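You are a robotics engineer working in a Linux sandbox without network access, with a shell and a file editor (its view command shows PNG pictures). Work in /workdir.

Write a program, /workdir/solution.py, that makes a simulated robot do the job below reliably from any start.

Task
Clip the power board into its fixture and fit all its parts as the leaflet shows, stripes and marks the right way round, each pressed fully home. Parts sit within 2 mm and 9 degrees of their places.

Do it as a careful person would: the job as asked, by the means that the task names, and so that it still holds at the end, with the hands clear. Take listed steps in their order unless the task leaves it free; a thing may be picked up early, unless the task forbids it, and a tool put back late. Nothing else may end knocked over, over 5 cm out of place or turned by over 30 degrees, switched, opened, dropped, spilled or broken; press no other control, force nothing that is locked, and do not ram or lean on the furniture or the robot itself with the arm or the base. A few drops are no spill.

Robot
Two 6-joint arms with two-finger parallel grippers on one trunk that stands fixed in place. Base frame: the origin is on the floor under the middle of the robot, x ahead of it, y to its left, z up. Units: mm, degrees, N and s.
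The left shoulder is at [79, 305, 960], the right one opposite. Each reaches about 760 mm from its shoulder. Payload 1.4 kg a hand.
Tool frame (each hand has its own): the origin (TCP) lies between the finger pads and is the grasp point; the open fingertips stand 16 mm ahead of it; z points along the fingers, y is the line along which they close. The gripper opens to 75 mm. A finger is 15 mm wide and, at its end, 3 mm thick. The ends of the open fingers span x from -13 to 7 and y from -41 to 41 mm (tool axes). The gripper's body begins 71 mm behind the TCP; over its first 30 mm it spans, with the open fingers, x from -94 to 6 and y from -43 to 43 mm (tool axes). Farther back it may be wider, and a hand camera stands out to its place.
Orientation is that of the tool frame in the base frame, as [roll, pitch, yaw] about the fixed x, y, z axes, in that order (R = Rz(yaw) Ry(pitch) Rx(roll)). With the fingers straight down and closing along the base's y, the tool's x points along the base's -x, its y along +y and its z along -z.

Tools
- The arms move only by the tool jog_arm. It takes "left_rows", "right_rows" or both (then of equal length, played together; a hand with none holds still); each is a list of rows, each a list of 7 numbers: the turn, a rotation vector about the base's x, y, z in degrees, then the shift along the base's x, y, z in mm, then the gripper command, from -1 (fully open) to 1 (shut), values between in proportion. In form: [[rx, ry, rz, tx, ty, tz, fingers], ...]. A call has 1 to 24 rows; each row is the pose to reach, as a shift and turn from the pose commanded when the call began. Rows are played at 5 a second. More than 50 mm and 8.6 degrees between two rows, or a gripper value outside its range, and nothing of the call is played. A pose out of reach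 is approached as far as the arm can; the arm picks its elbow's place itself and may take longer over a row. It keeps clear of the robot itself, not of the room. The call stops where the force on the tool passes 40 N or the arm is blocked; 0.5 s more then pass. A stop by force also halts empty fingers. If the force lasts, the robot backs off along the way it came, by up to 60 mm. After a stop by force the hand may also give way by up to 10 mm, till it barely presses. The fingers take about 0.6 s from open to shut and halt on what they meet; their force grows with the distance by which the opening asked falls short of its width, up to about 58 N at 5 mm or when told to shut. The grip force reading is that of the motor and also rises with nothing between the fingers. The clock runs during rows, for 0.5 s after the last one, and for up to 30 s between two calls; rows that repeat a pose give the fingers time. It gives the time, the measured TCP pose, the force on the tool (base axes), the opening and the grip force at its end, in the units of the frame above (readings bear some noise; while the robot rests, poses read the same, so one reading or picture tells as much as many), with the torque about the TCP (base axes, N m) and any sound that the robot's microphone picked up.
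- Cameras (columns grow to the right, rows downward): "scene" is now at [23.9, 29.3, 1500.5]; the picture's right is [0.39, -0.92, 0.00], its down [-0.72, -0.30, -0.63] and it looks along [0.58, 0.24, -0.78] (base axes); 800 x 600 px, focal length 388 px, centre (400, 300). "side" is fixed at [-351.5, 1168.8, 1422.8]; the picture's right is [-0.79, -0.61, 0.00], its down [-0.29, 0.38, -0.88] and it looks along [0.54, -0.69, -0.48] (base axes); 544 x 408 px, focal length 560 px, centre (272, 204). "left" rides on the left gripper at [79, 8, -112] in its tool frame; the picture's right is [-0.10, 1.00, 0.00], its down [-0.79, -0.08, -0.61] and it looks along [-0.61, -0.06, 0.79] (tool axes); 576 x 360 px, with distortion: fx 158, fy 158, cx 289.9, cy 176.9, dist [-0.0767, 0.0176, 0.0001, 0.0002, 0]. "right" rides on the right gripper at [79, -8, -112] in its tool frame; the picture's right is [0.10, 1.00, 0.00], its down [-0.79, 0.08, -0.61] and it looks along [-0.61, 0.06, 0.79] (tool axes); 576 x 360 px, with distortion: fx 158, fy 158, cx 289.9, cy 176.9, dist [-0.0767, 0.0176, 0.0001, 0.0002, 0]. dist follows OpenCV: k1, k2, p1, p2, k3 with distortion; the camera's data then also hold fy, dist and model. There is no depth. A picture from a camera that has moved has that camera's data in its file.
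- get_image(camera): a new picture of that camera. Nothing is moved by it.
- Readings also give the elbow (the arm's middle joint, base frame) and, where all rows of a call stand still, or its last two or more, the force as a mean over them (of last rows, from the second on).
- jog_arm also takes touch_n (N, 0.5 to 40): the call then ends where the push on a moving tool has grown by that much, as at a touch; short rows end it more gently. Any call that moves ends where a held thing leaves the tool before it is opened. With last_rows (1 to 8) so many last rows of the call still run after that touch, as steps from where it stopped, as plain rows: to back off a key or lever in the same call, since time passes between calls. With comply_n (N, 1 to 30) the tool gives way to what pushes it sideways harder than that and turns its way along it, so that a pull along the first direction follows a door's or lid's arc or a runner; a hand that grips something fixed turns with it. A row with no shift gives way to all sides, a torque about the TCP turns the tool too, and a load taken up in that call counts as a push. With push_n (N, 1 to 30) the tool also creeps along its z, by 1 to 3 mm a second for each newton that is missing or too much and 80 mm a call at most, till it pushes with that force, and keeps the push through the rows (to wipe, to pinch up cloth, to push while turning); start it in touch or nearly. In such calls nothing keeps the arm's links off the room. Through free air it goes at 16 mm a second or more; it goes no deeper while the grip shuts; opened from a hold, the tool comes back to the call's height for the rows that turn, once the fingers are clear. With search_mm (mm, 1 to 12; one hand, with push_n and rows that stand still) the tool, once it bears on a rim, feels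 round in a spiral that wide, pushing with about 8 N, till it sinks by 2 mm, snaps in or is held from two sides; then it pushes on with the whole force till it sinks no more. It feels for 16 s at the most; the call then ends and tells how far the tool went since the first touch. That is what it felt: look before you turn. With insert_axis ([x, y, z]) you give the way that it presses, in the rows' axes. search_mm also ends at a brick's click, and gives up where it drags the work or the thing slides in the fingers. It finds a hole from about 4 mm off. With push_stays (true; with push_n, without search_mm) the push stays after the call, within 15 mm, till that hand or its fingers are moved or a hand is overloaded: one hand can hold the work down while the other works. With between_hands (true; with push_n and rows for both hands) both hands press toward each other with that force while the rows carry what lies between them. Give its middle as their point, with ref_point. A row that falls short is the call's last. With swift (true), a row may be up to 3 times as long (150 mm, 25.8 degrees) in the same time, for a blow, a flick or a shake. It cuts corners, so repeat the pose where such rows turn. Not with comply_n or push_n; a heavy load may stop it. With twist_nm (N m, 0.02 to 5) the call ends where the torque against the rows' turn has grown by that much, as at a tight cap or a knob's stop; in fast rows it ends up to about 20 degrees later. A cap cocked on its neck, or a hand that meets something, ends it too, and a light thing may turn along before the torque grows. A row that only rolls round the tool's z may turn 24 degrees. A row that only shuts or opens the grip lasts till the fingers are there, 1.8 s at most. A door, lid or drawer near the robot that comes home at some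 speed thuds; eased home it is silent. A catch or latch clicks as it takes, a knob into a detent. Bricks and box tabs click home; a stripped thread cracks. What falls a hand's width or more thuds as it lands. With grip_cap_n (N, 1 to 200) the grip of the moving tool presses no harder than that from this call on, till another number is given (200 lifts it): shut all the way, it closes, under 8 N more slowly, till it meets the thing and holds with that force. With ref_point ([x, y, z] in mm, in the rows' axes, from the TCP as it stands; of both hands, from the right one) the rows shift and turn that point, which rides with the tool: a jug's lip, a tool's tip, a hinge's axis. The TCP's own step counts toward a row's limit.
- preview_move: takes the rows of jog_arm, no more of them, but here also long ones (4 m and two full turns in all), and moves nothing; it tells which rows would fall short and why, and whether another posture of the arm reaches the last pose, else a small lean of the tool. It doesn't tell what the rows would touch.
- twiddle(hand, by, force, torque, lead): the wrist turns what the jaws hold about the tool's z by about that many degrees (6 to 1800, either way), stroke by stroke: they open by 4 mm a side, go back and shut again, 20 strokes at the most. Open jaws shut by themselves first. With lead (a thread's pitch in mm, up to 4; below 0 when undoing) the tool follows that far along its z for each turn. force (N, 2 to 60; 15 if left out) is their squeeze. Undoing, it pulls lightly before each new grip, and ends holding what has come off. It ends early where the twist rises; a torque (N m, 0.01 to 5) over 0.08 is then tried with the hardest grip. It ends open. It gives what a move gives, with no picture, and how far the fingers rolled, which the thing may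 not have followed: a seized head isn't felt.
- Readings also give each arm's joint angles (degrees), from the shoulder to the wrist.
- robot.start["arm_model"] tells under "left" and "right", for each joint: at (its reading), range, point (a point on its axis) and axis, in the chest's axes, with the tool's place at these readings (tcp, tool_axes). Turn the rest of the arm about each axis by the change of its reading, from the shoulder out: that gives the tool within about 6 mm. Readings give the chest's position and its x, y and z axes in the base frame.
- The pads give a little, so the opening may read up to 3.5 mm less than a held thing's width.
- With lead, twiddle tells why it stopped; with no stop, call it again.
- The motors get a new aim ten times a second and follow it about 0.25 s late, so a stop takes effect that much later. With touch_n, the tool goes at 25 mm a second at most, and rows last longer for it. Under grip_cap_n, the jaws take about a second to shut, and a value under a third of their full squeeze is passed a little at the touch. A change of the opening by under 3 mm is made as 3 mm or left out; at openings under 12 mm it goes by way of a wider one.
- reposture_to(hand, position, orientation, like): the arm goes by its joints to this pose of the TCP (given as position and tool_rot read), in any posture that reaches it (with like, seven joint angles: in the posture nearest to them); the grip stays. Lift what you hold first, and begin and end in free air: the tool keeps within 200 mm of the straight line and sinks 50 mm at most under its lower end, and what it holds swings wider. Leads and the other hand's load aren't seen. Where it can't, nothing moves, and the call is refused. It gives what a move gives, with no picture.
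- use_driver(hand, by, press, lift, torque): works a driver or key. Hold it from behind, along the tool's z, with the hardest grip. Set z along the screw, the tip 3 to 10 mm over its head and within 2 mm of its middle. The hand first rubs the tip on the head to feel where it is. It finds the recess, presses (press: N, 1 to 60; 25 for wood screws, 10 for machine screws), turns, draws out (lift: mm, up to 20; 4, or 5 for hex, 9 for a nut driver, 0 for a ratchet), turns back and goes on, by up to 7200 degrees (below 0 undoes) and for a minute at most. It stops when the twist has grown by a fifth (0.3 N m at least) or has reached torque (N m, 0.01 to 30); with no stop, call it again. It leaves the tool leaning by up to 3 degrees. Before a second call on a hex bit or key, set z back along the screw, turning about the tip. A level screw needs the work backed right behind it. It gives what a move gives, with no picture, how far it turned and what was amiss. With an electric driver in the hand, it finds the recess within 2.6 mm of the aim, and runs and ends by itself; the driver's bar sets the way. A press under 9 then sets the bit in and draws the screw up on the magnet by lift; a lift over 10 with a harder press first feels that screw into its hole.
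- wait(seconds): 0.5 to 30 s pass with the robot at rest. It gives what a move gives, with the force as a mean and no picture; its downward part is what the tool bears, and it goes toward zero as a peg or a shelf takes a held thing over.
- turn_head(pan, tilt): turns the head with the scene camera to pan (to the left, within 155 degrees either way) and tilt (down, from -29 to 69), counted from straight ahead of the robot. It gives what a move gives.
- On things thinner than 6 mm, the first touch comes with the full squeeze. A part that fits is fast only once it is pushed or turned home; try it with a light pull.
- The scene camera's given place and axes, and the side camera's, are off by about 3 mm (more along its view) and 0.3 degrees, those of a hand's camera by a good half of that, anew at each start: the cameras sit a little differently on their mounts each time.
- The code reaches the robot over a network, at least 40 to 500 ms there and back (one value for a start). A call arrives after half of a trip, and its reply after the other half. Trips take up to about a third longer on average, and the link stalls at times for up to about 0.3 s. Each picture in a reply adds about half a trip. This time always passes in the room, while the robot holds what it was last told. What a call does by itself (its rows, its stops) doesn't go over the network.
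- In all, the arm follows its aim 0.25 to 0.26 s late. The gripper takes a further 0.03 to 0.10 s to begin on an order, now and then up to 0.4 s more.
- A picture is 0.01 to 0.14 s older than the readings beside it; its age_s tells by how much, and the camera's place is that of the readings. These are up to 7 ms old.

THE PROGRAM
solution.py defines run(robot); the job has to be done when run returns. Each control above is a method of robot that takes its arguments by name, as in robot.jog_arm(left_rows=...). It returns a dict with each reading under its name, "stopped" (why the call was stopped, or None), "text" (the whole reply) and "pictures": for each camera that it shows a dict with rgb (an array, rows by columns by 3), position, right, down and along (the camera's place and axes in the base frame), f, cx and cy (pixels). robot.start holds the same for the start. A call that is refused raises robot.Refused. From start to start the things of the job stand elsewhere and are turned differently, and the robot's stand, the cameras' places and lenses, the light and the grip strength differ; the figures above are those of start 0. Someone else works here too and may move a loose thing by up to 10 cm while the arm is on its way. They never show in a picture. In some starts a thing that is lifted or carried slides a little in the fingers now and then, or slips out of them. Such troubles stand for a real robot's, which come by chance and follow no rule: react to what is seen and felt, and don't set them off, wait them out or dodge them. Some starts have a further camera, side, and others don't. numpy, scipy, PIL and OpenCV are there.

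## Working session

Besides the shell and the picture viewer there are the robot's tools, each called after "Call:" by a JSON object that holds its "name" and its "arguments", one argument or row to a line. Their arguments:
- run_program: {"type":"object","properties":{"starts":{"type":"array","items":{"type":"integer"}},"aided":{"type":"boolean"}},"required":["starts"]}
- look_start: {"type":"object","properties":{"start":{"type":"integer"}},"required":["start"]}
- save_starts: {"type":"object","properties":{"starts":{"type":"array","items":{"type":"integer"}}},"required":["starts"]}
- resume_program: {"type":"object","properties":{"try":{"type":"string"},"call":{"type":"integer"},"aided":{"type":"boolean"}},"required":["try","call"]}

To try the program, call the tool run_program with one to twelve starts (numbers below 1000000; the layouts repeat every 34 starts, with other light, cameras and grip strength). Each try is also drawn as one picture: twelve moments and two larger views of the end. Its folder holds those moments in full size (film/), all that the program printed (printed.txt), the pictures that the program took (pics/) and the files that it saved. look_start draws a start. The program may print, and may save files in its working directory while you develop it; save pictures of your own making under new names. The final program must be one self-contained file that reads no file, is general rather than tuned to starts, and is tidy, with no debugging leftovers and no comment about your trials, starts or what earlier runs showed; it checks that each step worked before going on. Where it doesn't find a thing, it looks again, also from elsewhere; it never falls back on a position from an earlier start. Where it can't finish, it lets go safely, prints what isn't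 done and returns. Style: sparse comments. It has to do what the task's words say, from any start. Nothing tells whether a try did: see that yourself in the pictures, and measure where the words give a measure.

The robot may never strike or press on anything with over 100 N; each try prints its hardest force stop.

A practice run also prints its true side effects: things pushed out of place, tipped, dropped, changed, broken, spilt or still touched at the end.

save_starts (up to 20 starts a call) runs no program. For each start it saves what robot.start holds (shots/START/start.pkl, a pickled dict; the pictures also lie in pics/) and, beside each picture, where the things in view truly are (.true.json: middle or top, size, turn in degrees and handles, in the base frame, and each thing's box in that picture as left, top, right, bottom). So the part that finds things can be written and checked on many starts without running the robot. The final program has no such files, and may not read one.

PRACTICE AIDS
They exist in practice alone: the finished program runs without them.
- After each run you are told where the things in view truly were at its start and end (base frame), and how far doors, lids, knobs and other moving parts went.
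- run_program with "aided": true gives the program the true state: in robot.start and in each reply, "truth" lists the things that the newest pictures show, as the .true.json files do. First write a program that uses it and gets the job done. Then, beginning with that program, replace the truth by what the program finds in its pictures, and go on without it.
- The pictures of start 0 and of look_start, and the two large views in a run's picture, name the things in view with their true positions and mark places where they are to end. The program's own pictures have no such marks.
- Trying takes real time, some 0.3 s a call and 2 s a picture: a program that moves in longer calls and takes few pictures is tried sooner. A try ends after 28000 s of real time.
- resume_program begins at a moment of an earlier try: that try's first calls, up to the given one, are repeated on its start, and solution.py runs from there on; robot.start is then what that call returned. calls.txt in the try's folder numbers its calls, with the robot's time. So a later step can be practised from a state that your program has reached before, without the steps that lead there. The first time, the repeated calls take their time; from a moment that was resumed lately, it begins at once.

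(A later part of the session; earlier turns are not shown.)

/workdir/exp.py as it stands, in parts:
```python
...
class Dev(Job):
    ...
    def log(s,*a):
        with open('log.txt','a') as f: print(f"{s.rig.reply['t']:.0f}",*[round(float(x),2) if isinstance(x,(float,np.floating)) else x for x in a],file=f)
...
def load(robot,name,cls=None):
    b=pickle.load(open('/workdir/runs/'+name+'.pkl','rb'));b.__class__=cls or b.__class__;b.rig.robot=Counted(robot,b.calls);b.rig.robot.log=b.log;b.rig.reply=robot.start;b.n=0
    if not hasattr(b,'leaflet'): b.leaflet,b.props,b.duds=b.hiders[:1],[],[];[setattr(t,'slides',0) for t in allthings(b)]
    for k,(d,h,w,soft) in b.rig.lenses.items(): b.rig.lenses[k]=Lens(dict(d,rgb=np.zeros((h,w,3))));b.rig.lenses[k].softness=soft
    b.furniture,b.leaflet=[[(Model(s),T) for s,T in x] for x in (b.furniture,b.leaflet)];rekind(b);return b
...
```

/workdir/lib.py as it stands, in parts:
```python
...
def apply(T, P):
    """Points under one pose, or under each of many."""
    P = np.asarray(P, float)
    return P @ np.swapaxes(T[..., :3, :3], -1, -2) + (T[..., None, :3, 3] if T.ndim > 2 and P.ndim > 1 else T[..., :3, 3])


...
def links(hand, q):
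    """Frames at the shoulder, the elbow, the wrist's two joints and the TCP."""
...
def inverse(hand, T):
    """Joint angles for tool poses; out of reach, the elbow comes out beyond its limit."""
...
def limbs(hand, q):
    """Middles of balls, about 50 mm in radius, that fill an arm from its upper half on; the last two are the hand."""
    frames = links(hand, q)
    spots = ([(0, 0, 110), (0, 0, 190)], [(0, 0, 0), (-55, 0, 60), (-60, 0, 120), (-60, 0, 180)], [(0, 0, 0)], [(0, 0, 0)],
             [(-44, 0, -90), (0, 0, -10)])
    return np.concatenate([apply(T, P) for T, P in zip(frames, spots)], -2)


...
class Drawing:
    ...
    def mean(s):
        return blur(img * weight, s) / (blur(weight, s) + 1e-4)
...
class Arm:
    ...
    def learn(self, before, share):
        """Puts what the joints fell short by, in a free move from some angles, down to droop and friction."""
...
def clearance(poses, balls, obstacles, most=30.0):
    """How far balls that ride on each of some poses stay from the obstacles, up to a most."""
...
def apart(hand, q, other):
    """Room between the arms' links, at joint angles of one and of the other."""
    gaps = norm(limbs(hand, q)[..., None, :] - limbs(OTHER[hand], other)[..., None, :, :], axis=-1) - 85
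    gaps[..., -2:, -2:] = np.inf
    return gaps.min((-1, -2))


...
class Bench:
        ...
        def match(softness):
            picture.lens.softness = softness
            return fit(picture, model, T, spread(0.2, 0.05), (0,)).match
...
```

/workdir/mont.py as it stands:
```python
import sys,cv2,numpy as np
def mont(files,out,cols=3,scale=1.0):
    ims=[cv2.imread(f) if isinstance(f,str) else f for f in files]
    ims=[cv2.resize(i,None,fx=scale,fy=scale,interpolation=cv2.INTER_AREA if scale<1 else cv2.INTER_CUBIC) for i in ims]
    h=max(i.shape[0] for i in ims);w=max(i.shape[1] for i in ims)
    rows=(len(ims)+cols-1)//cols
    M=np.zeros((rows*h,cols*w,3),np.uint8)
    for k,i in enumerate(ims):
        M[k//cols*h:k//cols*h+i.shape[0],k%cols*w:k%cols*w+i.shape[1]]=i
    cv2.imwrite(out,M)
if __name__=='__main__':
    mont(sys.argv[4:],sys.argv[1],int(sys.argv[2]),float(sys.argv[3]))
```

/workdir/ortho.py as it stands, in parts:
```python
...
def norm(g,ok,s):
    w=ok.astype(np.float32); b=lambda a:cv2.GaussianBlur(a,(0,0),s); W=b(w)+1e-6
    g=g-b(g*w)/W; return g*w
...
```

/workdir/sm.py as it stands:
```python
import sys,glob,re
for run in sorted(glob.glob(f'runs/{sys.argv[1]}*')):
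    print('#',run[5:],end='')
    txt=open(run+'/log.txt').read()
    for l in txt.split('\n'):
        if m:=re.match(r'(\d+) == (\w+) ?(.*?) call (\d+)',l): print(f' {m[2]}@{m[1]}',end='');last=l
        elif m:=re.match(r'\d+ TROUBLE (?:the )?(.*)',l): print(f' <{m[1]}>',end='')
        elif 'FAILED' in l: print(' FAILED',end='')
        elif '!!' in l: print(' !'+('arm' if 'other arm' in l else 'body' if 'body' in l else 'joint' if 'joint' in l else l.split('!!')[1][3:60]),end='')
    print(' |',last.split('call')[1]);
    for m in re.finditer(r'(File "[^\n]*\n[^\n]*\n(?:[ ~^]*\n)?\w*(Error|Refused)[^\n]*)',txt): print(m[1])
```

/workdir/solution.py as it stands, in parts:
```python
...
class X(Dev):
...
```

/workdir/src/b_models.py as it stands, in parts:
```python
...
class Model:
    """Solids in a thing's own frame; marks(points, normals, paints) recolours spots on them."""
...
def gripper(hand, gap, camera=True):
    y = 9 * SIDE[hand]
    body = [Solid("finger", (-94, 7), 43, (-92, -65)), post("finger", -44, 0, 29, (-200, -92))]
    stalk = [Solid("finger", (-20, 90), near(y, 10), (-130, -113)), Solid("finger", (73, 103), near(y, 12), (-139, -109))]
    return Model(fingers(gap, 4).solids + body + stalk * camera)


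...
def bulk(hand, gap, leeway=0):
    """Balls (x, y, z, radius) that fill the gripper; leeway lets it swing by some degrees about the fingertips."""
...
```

Call:
{"name": "run_program", "arguments": {
  "starts": [7,10,13,9,17],
  "aided": true
}}

```text
start 7: the program ran to its end; ended at 921 s after 488 calls; force stops 0; side effects: none; picture: runs/041_start7/film.png
truly, at the start (base frame, mm): power board middle [637.0, 318.0, 767.0], turned -96.0 degrees; signal header middle [509.0, -159.0, 746.0], turned 50.0 degrees; small capacitor middle [304.0, 9.0, 748.0], turned -88.0 degrees; small capacitor middle [310.0, -42.0, 748.0], turned -95.0 degrees; board relay middle [626.0, -321.0, 753.0], turned 119.0 degrees; board relay middle [479.0, -36.0, 754.0], turned -144.0 degrees; ring choke middle [337.0, -17.0, 756.0], turned 96.0 degrees; transformer middle [607.0, -198.0, 759.0], turned -127.0 degrees; three-way terminal middle [512.0, 496.0, 747.0], turned 146.0 degrees; four-way terminal middle [387.0, -448.0, 747.0], turned -150.0 degrees; large capacitor middle [338.0, 449.0, 752.0], turned -3.0 degrees; large capacitor middle [342.0, 153.0, 752.0], turned -102.0 degrees; finned regulator middle [297.0, -233.0, 751.0], turned 178.0 degrees; cartridge fuse middle [330.0, -114.0, 745.0], turned -176.0 degrees; front left swing clip middle [450.0, 107.0, 759.0], turned to 0.0 degrees (shut 0.0, open 90.0); front right swing clip middle [447.0, -111.0, 759.0], turned to 0.0 degrees (shut 0.0, open 90.0)
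truly, at the end (base frame, mm): power board middle [481.0, -3.0, 760.0], turned -91.0 degrees; signal header middle [509.0, -159.0, 746.0], turned 50.0 degrees; small capacitor middle [304.0, 9.0, 748.0], turned -88.0 degrees; small capacitor middle [310.0, -42.0, 748.0], turned -95.0 degrees; board relay middle [626.0, -321.0, 753.0], turned 119.0 degrees; board relay middle [342.0, 78.0, 753.0], turned -80.0 degrees; ring choke middle [337.0, -17.0, 756.0], turned 96.0 degrees; transformer middle [607.0, -198.0, 759.0], turned -127.0 degrees; three-way terminal middle [512.0, 496.0, 747.0], turned 146.0 degrees; four-way terminal middle [387.0, -448.0, 747.0], turned -150.0 degrees; large capacitor middle [517.0, 65.0, 770.0], turned -91.0 degrees; large capacitor middle [516.0, 28.0, 770.0], turned -91.0 degrees; finned regulator middle [297.0, -233.0, 751.0], turned 178.0 degrees; cartridge fuse middle [330.0, -114.0, 745.0], turned -176.0 degrees
truly, parts that move: front left swing clip turns from 0 (shut) to 90 (open) degrees: 0 at the start, 0 to 90 on the way, 90 at the end; front right swing clip turns from 0 (shut) to 90 (open) degrees: 0 at the start, 0 to 90 on the way, 90 at the end; back left swing clip turns from 0 (shut) to 90 (open) degrees: 0 at the start, 0 to 90 on the way, 90 at the end; back right swing clip turns from 0 (shut) to 90 (open) degrees: 0 at the start, 0 to 90 on the way, 90 at the end

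start 10: the program ran to its end; ended at 1250 s after 622 calls; force stops 0; side effects: pb big2 is still touched; picture: runs/041_start10/film.png
truly, at the start (base frame, mm): power board middle [641.0, 328.0, 767.0], turned -94.0 degrees; signal header middle [371.0, 21.0, 746.0], turned 45.0 degrees; small capacitor middle [487.0, 73.0, 749.0], turned 75.0 degrees; small capacitor middle [358.0, -59.0, 748.0], turned -36.0 degrees; board relay middle [531.0, 70.0, 754.0], turned -100.0 degrees; board relay middle [271.0, -240.0, 753.0], turned 116.0 degrees; ring choke middle [402.0, 380.0, 756.0], turned 10.0 degrees; transformer middle [662.0, -180.0, 759.0], turned -22.0 degrees; three-way terminal middle [397.0, 283.0, 747.0], turned -25.0 degrees; four-way terminal middle [409.0, -134.0, 747.0], turned -15.0 degrees; large capacitor middle [467.0, 553.0, 752.0], turned 71.0 degrees; large capacitor middle [646.0, 59.0, 752.0], turned -62.0 degrees; finned regulator middle [635.0, -105.0, 751.0], turned 169.0 degrees; cartridge fuse middle [324.0, -111.0, 745.0], turned 160.0 degrees; front left swing clip middle [514.0, 136.0, 759.0], turned to 0.0 degrees (shut 0.0, open 90.0); narrow kitting plate middle [479.0, 344.0, 744.0], turned -102.0 degrees
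truly, at the end (base frame, mm): power board middle [523.0, 22.0, 760.0], turned -102.0 degrees; signal header middle [371.0, 21.0, 746.0], turned 45.0 degrees; small capacitor middle [345.0, 82.0, 748.0], turned 26.0 degrees; small capacitor middle [358.0, -59.0, 748.0], turned -36.0 degrees; board relay middle [409.0, 87.0, 753.0], turned -120.0 degrees; board relay middle [271.0, -240.0, 753.0], turned 116.0 degrees; ring choke middle [402.0, 380.0, 756.0], turned 10.0 degrees; transformer middle [662.0, -180.0, 759.0], turned -22.0 degrees; three-way terminal middle [397.0, 283.0, 747.0], turned -25.0 degrees; four-way terminal middle [409.0, -134.0, 747.0], turned -15.0 degrees; large capacitor middle [564.0, 46.0, 770.0], turned -102.0 degrees; large capacitor middle [302.0, 5.0, 874.0], turned -92.0 degrees; finned regulator middle [635.0, -105.0, 751.0], turned 169.0 degrees; cartridge fuse middle [324.0, -111.0, 745.0], turned 160.0 degrees; front right swing clip middle [473.0, -74.0, 759.0], turned to 90.0 degrees (shut 0.0, open 90.0); front left swing clip middle [517.0, 131.0, 759.0], turned to 90.0 degrees (shut 0.0, open 90.0)
truly, parts that move: front left swing clip turns from 0 (shut) to 90 (open) degrees: 0 at the start, 0 to 90 on the way, 90 at the end; front right swing clip turns from 0 (shut) to 90 (open) degrees: 0 at the start, 0 to 90 on the way, 90 at the end; back left swing clip turns from 0 (shut) to 90 (open) degrees: 0 at the start, 0 to 90 on the way, 90 at the end; back right swing clip turns from 0 (shut) to 90 (open) degrees: 0 at the start, 0 to 90 on the way, 90 at the end

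start 13: the program ran to its end; ended at 228 s after 94 calls; force stops 0; side effects: none; picture: runs/041_start13/film.png
truly, at the start (base frame, mm): power board middle [715.0, 42.0, 765.0], turned 77.0 degrees; signal header middle [403.0, -430.0, 746.0], turned -91.0 degrees; small capacitor middle [358.0, -185.0, 748.0], turned 76.0 degrees; small capacitor middle [258.0, -425.0, 748.0], turned -114.0 degrees; board relay middle [228.0, -669.0, 753.0], turned 160.0 degrees; board relay middle [210.0, -429.0, 753.0], turned 93.0 degrees; ring choke middle [347.0, -262.0, 756.0], turned 75.0 degrees; transformer middle [280.0, -300.0, 759.0], turned -37.0 degrees; three-way terminal middle [480.0, 39.0, 747.0], turned -128.0 degrees; four-way terminal middle [565.0, -575.0, 747.0], turned 162.0 degrees; large capacitor middle [541.0, -311.0, 754.0], turned 142.0 degrees; large capacitor middle [440.0, -61.0, 752.0], turned 110.0 degrees; finned regulator middle [512.0, -356.0, 754.0], turned -37.0 degrees; cartridge fuse middle [624.0, -359.0, 745.0], turned -139.0 degrees; front right swing clip middle [422.0, -359.0, 759.0], turned to 0.0 degrees (shut 0.0, open 90.0); wide kitting plate middle [331.0, -531.0, 749.0], turned -118.0 degrees
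truly, at the end (base frame, mm): power board middle [715.0, 42.0, 765.0], turned 77.0 degrees; signal header middle [403.0, -430.0, 746.0], turned -91.0 degrees; small capacitor middle [358.0, -185.0, 748.0], turned 76.0 degrees; small capacitor middle [258.0, -425.0, 748.0], turned -114.0 degrees; board relay middle [228.0, -669.0, 753.0], turned 160.0 degrees; board relay middle [210.0, -429.0, 753.0], turned 93.0 degrees; ring choke middle [347.0, -262.0, 756.0], turned 75.0 degrees; transformer middle [280.0, -300.0, 759.0], turned -37.0 degrees; three-way terminal middle [480.0, 39.0, 747.0], turned -128.0 degrees; four-way terminal middle [565.0, -575.0, 747.0], turned 162.0 degrees; large capacitor middle [400.0, -102.0, 752.0], turned 150.0 degrees; large capacitor middle [440.0, -61.0, 752.0], turned 110.0 degrees; finned regulator middle [512.0, -356.0, 754.0], turned -37.0 degrees; cartridge fuse middle [624.0, -359.0, 745.0], turned -139.0 degrees; narrow kitting plate middle [574.0, 34.0, 744.0], turned -122.0 degrees; board rest middle [767.0, -35.0, 748.0], turned -92.0 degrees
truly, parts that move: front right swing clip turns from 0 (shut) to 90 (open) degrees: 0 at the start, 0 to 0 on the way, 0 at the end; front left swing clip turns from 0 (shut) to 90 (open) degrees: 0 at the start, 0 to 0 on the way, 0 at the end; back left swing clip turns from 0 (shut) to 90 (open) degrees: 0 at the start, 0 to 0 on the way, 0 at the end; back right swing clip turns from 0 (shut) to 90 (open) degrees: 0 at the start, 0 to 0 on the way, 0 at the end
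failed lay the board in

start 9: the program ran to its end; ended at 993 s after 467 calls; force stops 1, the hardest at 40 N; side effects: none; picture: runs/041_start9/film.png
truly, at the start (base frame, mm): power board middle [547.0, 376.0, 767.0], turned 97.0 degrees; signal header middle [469.0, -73.0, 746.0], turned 79.0 degrees; small capacitor middle [309.0, -65.0, 748.0], turned 170.0 degrees; small capacitor middle [370.0, -350.0, 748.0], turned 36.0 degrees; board relay middle [369.0, -95.0, 753.0], turned -54.0 degrees; board relay middle [607.0, 102.0, 753.0], turned -146.0 degrees; ring choke middle [256.0, 413.0, 756.0], turned -9.0 degrees; transformer middle [680.0, -126.0, 759.0], turned -99.0 degrees; three-way terminal middle [305.0, 389.0, 747.0], turned 91.0 degrees; four-way terminal middle [484.0, -369.0, 747.0], turned 79.0 degrees; large capacitor middle [437.0, 241.0, 752.0], turned 147.0 degrees; large capacitor middle [356.0, 161.0, 752.0], turned 155.0 degrees; finned regulator middle [322.0, -263.0, 751.0], turned 28.0 degrees; cartridge fuse middle [495.0, -292.0, 754.0], turned 52.0 degrees; narrow kitting plate middle [352.0, 402.0, 744.0], turned -79.0 degrees; front right swing clip middle [456.0, -38.0, 759.0], turned to 0.0 degrees (shut 0.0, open 90.0)
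truly, at the end (base frame, mm): power board middle [480.0, 73.0, 760.0], turned -86.0 degrees; signal header middle [469.0, -73.0, 746.0], turned 79.0 degrees; small capacitor middle [309.0, -65.0, 748.0], turned 170.0 degrees; small capacitor middle [370.0, -350.0, 748.0], turned 36.0 degrees; board relay middle [369.0, -95.0, 753.0], turned -54.0 degrees; board relay middle [607.0, 102.0, 753.0], turned -146.0 degrees; ring choke middle [256.0, 413.0, 756.0], turned -9.0 degrees; transformer middle [680.0, -126.0, 759.0], turned -99.0 degrees; three-way terminal middle [305.0, 389.0, 747.0], turned 91.0 degrees; four-way terminal middle [484.0, -369.0, 747.0], turned 79.0 degrees; large capacitor middle [510.0, 143.0, 770.0], turned -86.0 degrees; large capacitor middle [513.0, 107.0, 770.0], turned -86.0 degrees; finned regulator middle [322.0, -263.0, 751.0], turned 28.0 degrees; cartridge fuse middle [495.0, -292.0, 754.0], turned 52.0 degrees; narrow kitting plate middle [352.0, 402.0, 744.0], turned -79.0 degrees
truly, parts that move: front right swing clip turns from 0 (shut) to 90 (open) degrees: 0 at the start, 0 to 90 on the way, 90 at the end; front left swing clip turns from 0 (shut) to 90 (open) degrees: 0 at the start, 0 to 90 on the way, 90 at the end; back left swing clip turns from 0 (shut) to 90 (open) degrees: 0 at the start, 0 to 90 on the way, 90 at the end; back right swing clip turns from 0 (shut) to 90 (open) degrees: 0 at the start, 0 to 90 on the way, 90 at the end

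start 17: the program ran to its end; ended at 1081 s after 550 calls; force stops 0; side effects: none; picture: runs/041_start17/film.png
truly, at the start (base frame, mm): power board middle [608.0, 369.0, 764.0], turned -36.0 degrees; signal header middle [605.0, -150.0, 746.0], turned 17.0 degrees; small capacitor middle [217.0, -422.0, 748.0], turned 177.0 degrees; small capacitor middle [251.0, -343.0, 748.0], turned -71.0 degrees; board relay middle [574.0, -304.0, 753.0], turned 47.0 degrees; board relay middle [525.0, -223.0, 753.0], turned -139.0 degrees; ring choke middle [318.0, 232.0, 756.0], turned -114.0 degrees; transformer middle [280.0, -301.0, 760.0], turned -69.0 degrees; three-way terminal middle [331.0, 23.0, 747.0], turned 63.0 degrees; four-way terminal middle [442.0, -216.0, 747.0], turned 20.0 degrees; large capacitor middle [274.0, -38.0, 752.0], turned -55.0 degrees; large capacitor middle [296.0, 126.0, 752.0], turned -107.0 degrees; finned regulator middle [599.0, -404.0, 751.0], turned -30.0 degrees; cartridge fuse middle [270.0, -229.0, 745.0], turned 95.0 degrees; front right swing clip middle [402.0, -147.0, 759.0], turned to 0.0 degrees (shut 0.0, open 90.0); front left swing clip middle [435.0, 68.0, 759.0], turned to 0.0 degrees (shut 0.0, open 90.0)
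truly, at the end (base frame, mm): power board middle [450.0, -44.0, 760.0], turned -98.0 degrees; signal header middle [605.0, -150.0, 746.0], turned 17.0 degrees; small capacitor middle [217.0, -422.0, 748.0], turned 177.0 degrees; small capacitor middle [251.0, -343.0, 748.0], turned -71.0 degrees; board relay middle [574.0, -304.0, 753.0], turned 47.0 degrees; board relay middle [525.0, -223.0, 753.0], turned -139.0 degrees; ring choke middle [318.0, 232.0, 756.0], turned -114.0 degrees; transformer middle [280.0, -301.0, 760.0], turned -69.0 degrees; three-way terminal middle [331.0, 23.0, 747.0], turned 63.0 degrees; four-way terminal middle [442.0, -216.0, 747.0], turned 20.0 degrees; large capacitor middle [490.0, -18.0, 770.0], turned -98.0 degrees; large capacitor middle [495.0, 18.0, 769.0], turned -98.0 degrees; finned regulator middle [599.0, -404.0, 751.0], turned -30.0 degrees; cartridge fuse middle [270.0, -229.0, 745.0], turned 95.0 degrees; wide kitting plate middle [385.0, -338.0, 749.0], turned -99.0 degrees
truly, parts that move: front right swing clip turns from 0 (shut) to 90 (open) degrees: 0 at the start, 0 to 90 on the way, 90 at the end; front left swing clip turns from 0 (shut) to 90 (open) degrees: 0 at the start, 0 to 90 on the way, 90 at the end; back right swing clip turns from 0 (shut) to 90 (open) degrees: 0 at the start, 0 to 90 on the way, 90 at the end; back left swing clip turns from 0 (shut) to 90 (open) degrees: 0 at the start, 0 to 90 on the way, 90 at the end
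```

```bash
cd /workdir; python sm.py 041; python - <<'E'
import glob,re
for run in sorted(glob.glob('runs/041*')):
    o=''
    for l in open(run+'/log.txt'):
        if m:=re.search(r'TRUE (.*?) \[.*?\] \[(.*?), .*?\] (\S+) (\d+) \[(.*?)\]',l):
            x=m[5].split();o+=('\n'+run[14:] if '0, 4' in m[1] else '')+f" {m[1][0]}({x[0]},{x[1]},{x[2]})T{float(m[2])-747:.0f}t{m[4]}"
        elif m:=re.search(r' press (\d+)',l): o+=f' {m[1]}' if m[1]!='0' else ''
        elif 'heard' in l: o+=' '+l.split('heard')[1][1:8]
    print(o,end='')
E
```

```text
# 041_start10 0@0 1@78 2@193 3@254 4@270 5@288 6@325 7@339 19@450 <large capacitor is not where it was> !stopped in row 3 (right hand): the arm was blocked; the c !heard: snap'] 20@830 !stopped in row 3 (left hand): the arm was blocked; the co !stopped in row 3 (left hand): the arm was blocked; the co <large capacitor doesn't go in> !arm <right arm has no clear way> !arm FAILED |  392 cpu 209 MB 237
# 041_start13 0@0 1@101 2@183 <no hand can get at the board> !arm <no hand can get at the board> <no hand can get at the board> <no hand can get at the board> <no hand can get at the board> <no hand can get at the board> <no hand can get at the board> FAILED |  76 cpu 57 MB 212
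# 041_start17 0@0 1@77 2@82 3@130 4@146 5@160 6@197 7@212 19@327 !heard: snap'] 20@465 <large capacitor doesn't go in> !arm <left arm has no clear way> !arm <right arm has no clear way> !arm <right arm has no clear way> !arm <right arm has no clear way> <right hand doesn't get to where it should> !heard: snap'] 21@1073 end@1080 |  550 cpu 204 MB 246
# 041_start7 0@0 1@75 2@158 <left hand doesn't get to where it should> 3@231 4@247 5@266 6@305 7@322 19@439 !heard: snap'] 20@570 <large capacitor doesn't go in> !heard: snap'] 21@914 end@921 |  488 cpu 177 MB 268
# 041_start9 0@0 1@74 2@84 3@131 4@145 5@165 !left hand out of reach, approached as far as the arm can: 6@183 7@206 19@370 !heard: snap'] 20@621 !stopped in row 3 (left hand): the arm was blocked; the co !stopped in row 3 (left hand): the arm was blocked; the co !stopped in row 3 (left hand): the arm was blocked; the co !stopped in row 3 (left hand): the force on the tool passe <large capacitor doesn't go in> !heard: snap'] 21@981 end@992 |  467 cpu 196 MB 297

10 d(-1.8,2.3,4.4)T5t1 d(-1.3,2.2,3.5)T5t1 8 16 p(-1.2,3.5,4.)T5t2 d(-0.5,2.5,3.8)T5t2 8 16 22 27 p(-0.3,2.2,2.9)T5t1 d(-1.1,-0.8,2.5)T5t1 8 16 p(-1.3,-0.6,3.9)T5t1 d(0.3,-1.1,2.2)T4t3 8  snap'] 16 p(-0.1,-1.1,-0.7)T-1t4
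10 d(-1.,1.7,5.2)T5t2 d(-1.4,1.4,4.6)T5t2 8 16 p(-1.7,2.6,4.1)T4t3 d(-1.,2.6,3.9)T4t3 8 16 22 27 p(-1.9,3.6,3.2)T4t6 d(-0.6,2.5,2.3)T4t6 8 16 p(0.3,3.1,2.7)T3t8 d(0.7,2.5,1.8)T3t7 8 16 22 27 p(1.,16.5,-1.5)T0t24 d(0.3,-1.8,-1.6)T0t28 8 16 p(1.1,-1.9,-1.7)T0t29 d(3.,-6.4,-2.)T0t29 8 16 22 27 31 p(-0.7,-7.4,-29.5)T3t89 d(2.3,-21.1,-23.2)T9t91 8 16 p(-0.,-29.3,-29.1)T4t93 d(-0.9,-14.9,-20.7)T12t90 8 16 22 27 p(-1.8,-23.4,-29.2)T4t93 d(0.2,-12.2,-21.5)T12t90 8 16 p(-1.4,-19.5,-29.3)T3t93 d(-0.8,-7.9,-19.8)T13t90 8 16 22 27 31 p(-1.9,-15.3,-29.7)T3t92
17 d(0.2,2.,6.7)T5t5 d(0.,1.6,6.6)T5t5 8 16 p(0.1,2.2,5.4)T3t5 d(-0.1,1.7,3.6)T3t5 8 16  snap'] 22 p(-0.2,1.4,-0.3)T-1t5
17 d(0.7,5.5,5.2)T6t1 d(4.5,-0.3,3.1)T5t2 8 16 p(5.1,-0.,3.6)T5t2 d(-0.6,-2.9,3.2)T5t1 8 16 22 27 31 p(-0.9,-1.1,4.1)T5t1 d(-0.3,-1.1,4.2)T5t1 8 16 p(1.3,-0.1,3.2)T5t1 d(-2.6,0.2,3.7)T5t1 8 16 22 27 31 p(-3.8,3.2,2.5)T5t0 d(-1.3,0.,2.8)T5t2 8 16 p(-0.8,1.2,4.3)T5t1 d(-0.1,-0.8,3.2)T5t2 8 16 22 27 31 p(-0.6,0.6,4.1)T4t2 d(-0.,0.5,2.7)T4t3 8 16 p(1.,0.3,2.7)T4t3 d(-2.1,-0.4,3.7)T5t2 8 16 22 27 31 p(-1.3,1.7,2.9)T5t2 d(1.4,-2.2,2.6)T5t1 8 16 p(1.9,-1.2,3.5)T5t1 d(-1.8,0.3,3.9)T4t2 8 16 22 27 31 p(-1.7,1.5,3.9)T5t2
17 d(-1.1,4.,5.4)T6t1 d(0.5,-1.6,2.9)T5t0 8 16 p(0.9,-2.,2.7)T5t0 d(0.3,1.8,4.2)T6t1 8 16 22 27 31 p(0.8,2.9,4.9)T8t1 d(1.,-0.1,2.5)T5t1 8 16 p(1.1,0.7,3.)T5t1 d(0.1,-1.7,1.9)T5t0 8 16 22 27 31 p(0.2,-0.9,1.7)T5t0 d(0.4,-1.5,1.1)T5t0 8 16 p(0.6,-1.7,0.7)T5t0 d(0.6,-1.2,2.7)T6t1 8 16 22 27 31 p(0.8,-0.9,1.2)T5t0 d(2.1,0.5,1.9)T5t1 8 16 p(3.4,-0.4,0.4)T5t0 d(-1.9,-0.6,3.3)T7t1 8 16 22  snap'] 27 p(0.,-0.4,-5.7)T-1t0
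7 d(1.1,1.7,6.8)T6t3 d(0.7,1.3,4.7)T5t3 8 16  snap'] p(0.6,1.4,1.1)T0t3
7 d(-0.8,1.6,4.8)T5t0 d(0.1,1.4,3.7)T5t0 8 16 p(-1.7,0.2,3.9)T5t0 d(-0.7,1.8,3.5)T5t1 8 16 22 27 31 p(-1.7,1.7,3.3)T5t1 d(-0.8,1.8,3.2)T5t1 8 16 p(-2.8,0.6,3.3)T5t1 d(0.7,3.,3.5)T5t1 8 16 22 27 31 p(-0.5,2.3,3.9)T5t1 d(1.5,2.2,4.9)T5t1 8 16 p(1.9,2.4,4.2)T5t1 d(1.3,2.1,3.4)T5t1 8 16 22 27 31 p(0.8,2.6,4.4)T5t0 d(1.4,1.6,3.8)T5t1 8 16 p(0.2,2.1,4.4)T6t1 d(-1.7,0.3,3.9)T5t1 8 16 22 27 31 p(-3.,2.6,5.)T5t1 d(-1.1,-1.2,3.)T5t1 8 16 p(-1.7,-1.5,3.1)T5t0 d(-1.4,-0.1,3.9)T5t1 8 16 22 27 31 p(-4.6,-0.2,5.)T5t0
7 d(-2.4,4.5,5.2)T5t1 d(-0.4,2.,5.4)T4t2 8  snap'] 16 p(0.8,0.6,-1.6)T-1t3
9 d(-0.1,5.,5.9)T5t1 d(-0.1,5.1,4.5)T5t1 8 16 p(0.1,6.,6.3)T5t1 d(-1.,4.2,5.4)T5t3 8 16  snap'] 22 p(0.9,3.4,0.5)T-1t3
9 d(0.5,4.3,3.2)T5t1 d(0.6,0.9,2.6)T5t1 8 16 p(0.2,1.1,2.3)T5t1 d(-0.9,-0.9,2.7)T5t1 8 16 22 27 p(-1.1,-0.6,3.1)T5t2 d(0.3,-2.2,2.6)T5t2 8 16 p(0.1,-1.9,3.1)T4t3 d(-0.3,-4.9,0.8)T3t6 8 16 22 27 p(-0.1,-4.6,-1.7)T-1t6 d(-1.3,-4.5,-2.5)T-1t6 8 16 p(-2.3,-3.6,-1.8)T-1t6 d(-2.,-4.1,-2.7)T-1t5 8 16 22 p(-0.9,-4.3,-2.1)T-1t6 d(-0.4,-3.8,-2.1)T-1t6 8 16 p(-0.5,-4.,-1.6)T-1t7 d(-0.8,-4.2,-2.8)T-1t6 8 16 22 27 p(-1.2,-3.5,-1.7)T-1t6 d(-1.2,-3.4,-2.1)T-1t6 8 16 p(-2.1,-3.3,-2.4)T-1t6 d(-1.,-3.7,-2.9)T-1t6 8 16 22 27 p(-1.8,-3.4,-2.2)T-1t7
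9 d(0.3,8.,5.1)T5t1 d(0.9,0.1,5.4)T5t2 8 16 p(0.3,-0.9,2.5)T2t2 d(0.1,-0.3,2.8)T2t2 8 16  snap'] 22 p(-0.6,1.5,-0.4)T-1t1
```

```bash
cd /workdir && cat > lr.py <<'E'
import glob,json,sys,numpy as np
np.set_printoptions(precision=2,suppress=True,linewidth=200)
for run in sorted(glob.glob(f'runs/{sys.argv[1]}*')):
    L=[json.loads(l) for l in open(run+'/learn.txt')]
    for h in('left','right'):
        A=[l for l in L if l[1]==h];S,D,F,W,J=(np.array([l[k] for l in A]) for k in range(4,9));w=np.array([l[2] for l in A])
        trail=S+D+W*F;o=[]
        for j in range(6):
            m=(S[:,j]!=0)&(w<1);X=np.c_[np.ones(m.sum()),W[m,j]];c=np.linalg.lstsq(X,trail[m,j],rcond=None)[0];o.append([*c,np.std(trail[m,j]-X@c),np.sqrt(np.mean(S[m,j]**2))])
        o=np.array(o).T;m=(S!=0)&(w>1)[:,None];r=(trail-o[0]-W*o[1])[m]
        print(run[14:],h[0],'d',o[0],'F',o[1],'sd',o[2],'online',o[3],'dW',round(float(r@J[m]/(J[m]@J[m]+1e-9)),2))
E
python lr.py 041; grep -B3 "other arm" runs/041_start17/log.txt | cut -c1-175 | grep -v " see " | head -12
```

```text
10 l d [ 0.02  0.03 -0.2   0.13 -0.    0.17] F [0.17 0.85 0.44 0.46 0.51 0.37] sd [0.17 0.41 0.66 0.5  0.29 0.3 ] online [0.17 0.41 0.63 0.51 0.32 0.31] dW 0.53
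10 r d [-0.06  0.11 -0.26 -0.   -0.05 -0.07] F [0.22 0.83 0.49 0.34 0.46 0.45] sd [0.17 0.31 0.49 0.39 0.26 0.25] online [0.18 0.32 0.51 0.39 0.29 0.27] dW 0.0
13 l d [-0.04 -0.07 -0.15 -0.   -0.03  0.  ] F [0.15 0.98 0.37 0.36 0.49 0.44] sd [0.15 0.29 0.53 0.33 0.23 0.2 ] online [0.18 0.32 0.56 0.36 0.28 0.24] dW 0.0
13 r d [-0.01  0.04 -0.19  0.1  -0.   -0.06] F [0.18 0.87 0.54 0.46 0.41 0.36] sd [0.11 0.24 0.36 0.36 0.18 0.23] online [0.12 0.27 0.41 0.41 0.2  0.25] dW 0.0
17 l d [-0.01  0.1  -0.33  0.13 -0.07 -0.  ] F [0.27 0.83 0.53 0.37 0.46 0.46] sd [0.15 0.31 0.4  0.34 0.2  0.19] online [0.16 0.35 0.46 0.39 0.23 0.21] dW 0.35
17 r d [ 0.   -0.14 -0.14  0.03 -0.03  0.03] F [0.22 0.83 0.44 0.36 0.56 0.39] sd [0.19 0.35 0.41 0.37 0.24 0.22] online [0.19 0.33 0.44 0.37 0.26 0.23] dW 0.0
7 l d [ 0.01  0.02 -0.12  0.05 -0.07 -0.01] F [0.23 0.81 0.48 0.48 0.49 0.38] sd [0.11 0.26 0.36 0.39 0.25 0.19] online [0.12 0.27 0.37 0.44 0.27 0.2 ] dW 0.57
7 r d [-0.01 -0.16  0.09 -0.24 -0.04  0.04] F [0.27 0.85 0.52 0.32 0.48 0.34] sd [0.14 0.23 0.32 0.3  0.21 0.18] online [0.14 0.26 0.33 0.31 0.22 0.19] dW 0.0
9 l d [ 0.05 -0.04 -0.06 -0.13 -0.09 -0.02] F [0.23 0.79 0.6  0.42 0.49 0.39] sd [0.39 0.36 0.54 0.45 0.26 0.32] online [0.36 0.4  0.59 0.48 0.27 0.33] dW 0.84
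9 r d [-0.01  0.09 -0.16  0.01 -0.04 -0.12] F [0.29 0.81 0.44 0.32 0.48 0.33] sd [0.23 0.38 0.57 0.43 0.29 0.24] online [0.24 0.4  0.6  0.43 0.3  0.26] dW 0.0
684   press 0 [-0.7 -1.1  3. ] [-69.7  36.5   3.9]
684   TRUE pressed [495.0, 19.0, 775.0] [752.0, 798.0] -81.0 2 [-1.7  1.5  3.9  0.1  0.1 -0.1]
686 TROUBLE the large capacitor doesn't go in
696   !! ['left hand out of reach, approached as far as the arm can: row 1 (row 1: the arm would meet the other arm; short by 19.0 mm and 0.0 degrees)']
--
818   gauged [ -9.8  -2.7  34.7 -16.8 130.5   8.3] moved [ 1.4  0.2  2.   0.1 -2.1  1.8]
818 plan large capacitor 0.12 inf None
818   !! ['right hand out of reach, approached as far as the arm can: row 6 (row 6: the arm would meet the other arm; short by 22.0 mm and 3.0 degrees)']
823 TROUBLE the right arm has no clear way
823 plan large capacitor 0.12 inf None
823   !! ['right hand out of reach, approached as far as the arm can: row 1 (row 1: the arm would meet the other arm; short by 35.0 mm and 7.0 degrees)']
824 TROUBLE the right arm has no clear way
```

```bash
cd /workdir && cat > dl.py <<'E'
import sys,glob,re,numpy as np,math
np.set_printoptions(precision=2,suppress=True,linewidth=200)
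seqs=[]
for run in sorted(glob.glob(f'runs/{sys.argv[1]}*')):
    if run.endswith('t24'): continue
    for l in open(run+'/log.txt'):
        if m:=re.match(r'(\d+) == (.*) call',l): step=m[2]
        elif m:=re.match(r'(\d+) +dab (-?\d+) \[(.*?)\] \[(.*?)\] (\S+)',l):
            k=int(m[2])
            if k==-1: seqs.append([])
            if 'fuse' in step or 'board' in step or seqs[-1] and seqs[-1][-1][0]==k: continue
            n=k%8+3*(k//8)*(k%8>1);t=0.5*max(n-1,0)**.5*np.array([math.cos(2.4*k),math.sin(2.4*k)]) if k>=0 else (3,0)
            seqs[-1].append([k,*map(float,m[3].split()),*map(float,m[4].split()),*t,float(m[5])])
for k in (-1,0,1,2,3,5,8,12,20):
    A=np.array([r for s in seqs for r in s if r[0]==k]);print(k,len(A),'landed-cmd',(A[:,3:5]-A[:,1:3]).mean(0),(A[:,3:5]-A[:,1:3]).std(0),'landed-target',np.sqrt(((A[:,3:5]-A[:,6:8])**2).mean(0)))
X=[];Y=[]
for s in seqs:
    s=np.array(s)
    if len(s)>12:
        for a in (0,1):
            c=s[:,1+a]-s[:,1+a].mean();l=s[:,3+a]-s[:,3+a].mean();X+=list(np.c_[c[1:],l[:-1]]);Y+=list(l[1:])
X,Y=np.array(X),np.array(Y);c=np.linalg.lstsq(X,Y,rcond=None)[0];print(c,np.std(Y-X@c),Y.std())
E
python dl.py 040
```

```text
-1 111 landed-cmd [-0.47  0.28] [1.34 1.63] landed-target [1.42 1.65]
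0 111 landed-cmd [ 0.95 -0.04] [1.63 1.47] landed-target [1.68 0.98]
1 94 landed-cmd [ 0.86 -0.24] [1.57 1.49] landed-target [1.09 1.08]
2 81 landed-cmd [0.74 0.08] [1.6  1.51] landed-target [0.97 1.08]
3 75 landed-cmd [ 0.66 -0.19] [1.73 2.65] landed-target [1.17 2.37]
5 61 landed-cmd [-0.11  0.62] [1.51 1.58] landed-target [1.34 1.31]
8 51 landed-cmd [0.34 0.37] [1.55 1.67] landed-target [1.28 1.79]
12 47 landed-cmd [0.41 0.26] [1.69 1.86] landed-target [1.05 1.51]
20 45 landed-cmd [0.48 0.16] [1.39 1.83] landed-target [1.17 1.53]
[0.6  0.11] 1.194157151793792 1.3147725715094412
```

```bash
cd /workdir && cat > t64.py <<'E'
from vz2 import *
import re
def segs(h,q):
    f=links(h,q);return np.array([f[0][:3,3],f[1][:3,3],apply(f[1],(-60,0,60)),f[2][:3,3],f[3][:3,3],apply(f[4],(-44,0,-80)),f[4][:3,3]]),apply(f[4],(88,0,-124))
for R in sorted(glob.glob('runs/04[01]*')):
    n=None
    for l in open(R+'/log.txt'):
        if m:=re.match(r'(\d+) +see (\d+)',l): t,n=int(m[1]),int(m[2])
        elif 'other arm' in l and n and int(l.split()[0])-t<9:
            d=pickle.load(open(f'{R}/fit{n:03d}.pkl','rb'));(a,_,A),(b,_,B)=d['tools'];qa,qb=inverse(a,A),inverse(b,B)
            g=norm(limbs(a,qa)[:,None]-limbs(b,qb),axis=-1)-85;i=np.unravel_index(g.argmin(),g.shape)
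            print(R[5:],t,re.search(r"'(\w+) hand",l)[1],re.search(r'row \d+',l)[0],l.split('short by')[1][:8],'apart',int(apart(a,qa,qb)),int(g.min()),*map(int,i));n=None
E
python t64.py; grep -o "other arm[^\n]*" runs/041_start17/log.txt | head -1
```

```text
040_start0 2266 left row 3  42.0 mm apart 102 -2 9 9
040_start0 3931 left row 1  13.0 mm apart 97 8 9 9
040_start17 786 right row 8  8.0 mm  apart 364 364 5 0
040_start17 3627 right row 1  4.0 mm  apart 116 0 9 9
040_start17 3864 right row 7  5.0 mm  apart 120 -5 9 9
040_start25 1005 right row 13  24.0 mm apart 106 -8 9 9
041_start10 1118 right row 1  9.0 mm  apart 117 0 9 9
041_start13 190 left row 8  13.0 mm apart 199 186 8 8
041_start17 818 right row 6  22.0 mm apart 89 7 9 9
other arm; short by 19.0 mm a
```

```bash
cd /workdir && sed -n '/^FINGER/,/^def bulk/p' src/b_models.py | tail -14; sed -n '/^def bulk/,/^$/p' src/b_models.py; cat > t64.py <<'E'
from vz2 import *
import re
def dist(d):
    (a,ga,A),(b,gb,B)=d['tools'];o=[]
    for (h,T,g),(k,U,gg) in (((a,A,ga),(b,B,gb)),((b,B,gb),(a,A,ga))):
        bl=bulk(h,round(g));m=gripper(k,round(gg));body=Model([s for s in m.solids if s.centre[2]<-60])
        o.append([clearance(T[None],bl[bl[:,2]<-60],[(body,U)],200.)[0],clearance(T[None],bl[bl[:,2]>=-60],[(body,U)],200.)[0]])
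    return np.min(o,0)
al=[]
for R in sorted(glob.glob('runs/04[01]*')):
    n=None
    for l in open(R+'/log.txt'):
        if m:=re.match(r'(\d+) +see (\d+)',l): t,n=int(m[1]),int(m[2])
        elif ('gauged' in l or 'seize' in l) and n: al.append(dist(pickle.load(open(f'{R}/fit{n:03d}.pkl','rb'))))
        elif 'other arm' in l and n and int(l.split()[0])-t<12:
            print(R[5:],t,re.search(r'row \d+',l)[0],l.split('short by')[1][:8],dist(pickle.load(open(f'{R}/fit{n:03d}.pkl','rb'))));n=None
print(np.sort(np.array(al),0)[[0,1,2,3,5,8,12,20,40,80]].T,len(al))
E
python t64.py
```

```text
    return Model([Wedge("finger", [(x, s * (gap / 2 + y), z) for z, slant, *faces in FINGER[k:k + 2] for x in (slant, EDGE) for y in faces])
                  for s in (-1, 1) for k in range(pieces)])


@lru_cache(32)
def gripper(hand, gap, camera=True):
    y = 9 * SIDE[hand]
    body = [Solid("finger", (-94, 7), 43, (-92, -65)), post("finger", -44, 0, 29, (-200, -92))]
    stalk = [Solid("finger", (-20, 90), near(y, 10), (-130, -113)), Solid("finger", (73, 103), near(y, 12), (-139, -109))]
    return Model(fingers(gap, 4).solids + body + stalk * camera)


@lru_cache(64)
def bulk(hand, gap, leeway=0):
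def bulk(hand, gap, leeway=0):
    """Balls (x, y, z, radius) that fill the gripper; leeway lets it swing by some degrees about the fingertips."""
    balls = []
    for z in (14.6, 11, 7, 2, -4, -11, -19, -28, -39, -54):
        slant, inner, outer = (np.interp(-z, [-f[0] for f in FINGER], [f[k] for f in FINGER]) for k in (1, 2, 3))
        r = (outer - inner) / 2
        for x in np.linspace(slant + r, EDGE - r, int((EDGE - slant) / (2.5 + 1.3 * r)) + 1):
            balls += [(x, s * (gap / 2 + inner + r), z, r + max(-0.04 * z, 0)) for s in (-1, 1)]
    balls += [(x, y, -78, 20) for x in (-81, -56, -31, -6) for y in (-30, -10, 10, 30)]
    balls += [(-44, 0, z, 34) for z in (-110, -140, -170)] + [(x, 9 * SIDE[hand], -122, 13) for x in (0, 20, 40, 60)]
    balls = np.array(balls + [(88, 9 * SIDE[hand], -124, 19)])
    balls[:, 3] += rad(leeway) * np.hypot(balls[:, 0], balls[:, 2] - 16)
    return balls

040_start0 2266 row 3  42.0 mm [32.3 36.3]
040_start0 3904 row 16  14.0 mm [67.5 55.9]
040_start0 3931 row 1  13.0 mm [47.4 37.7]
040_start17 786 row 8  8.0 mm  [200. 200.]
040_start17 3627 row 1  4.0 mm  [99.1 58.8]
040_start17 3864 row 7  5.0 mm  [62.5 48.4]
040_start22 2908 row 16  26.0 mm [200. 200.]
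040_start25 1005 row 13  24.0 mm [97.1 46.8]
041_start10 1118 row 1  9.0 mm  [40.9 25.3]
041_start13 190 row 8  13.0 mm [143.7 120.8]
041_start17 818 row 6  22.0 mm [64.1 48.7]
[[ 7.4 14.  20.6 22.5 28.  31.5 34.  37.  41.9 52.4]
 [14.8 16.3 17.1 17.4 22.3 24.4 26.9 29.5 34.5 41.3]] 468
```

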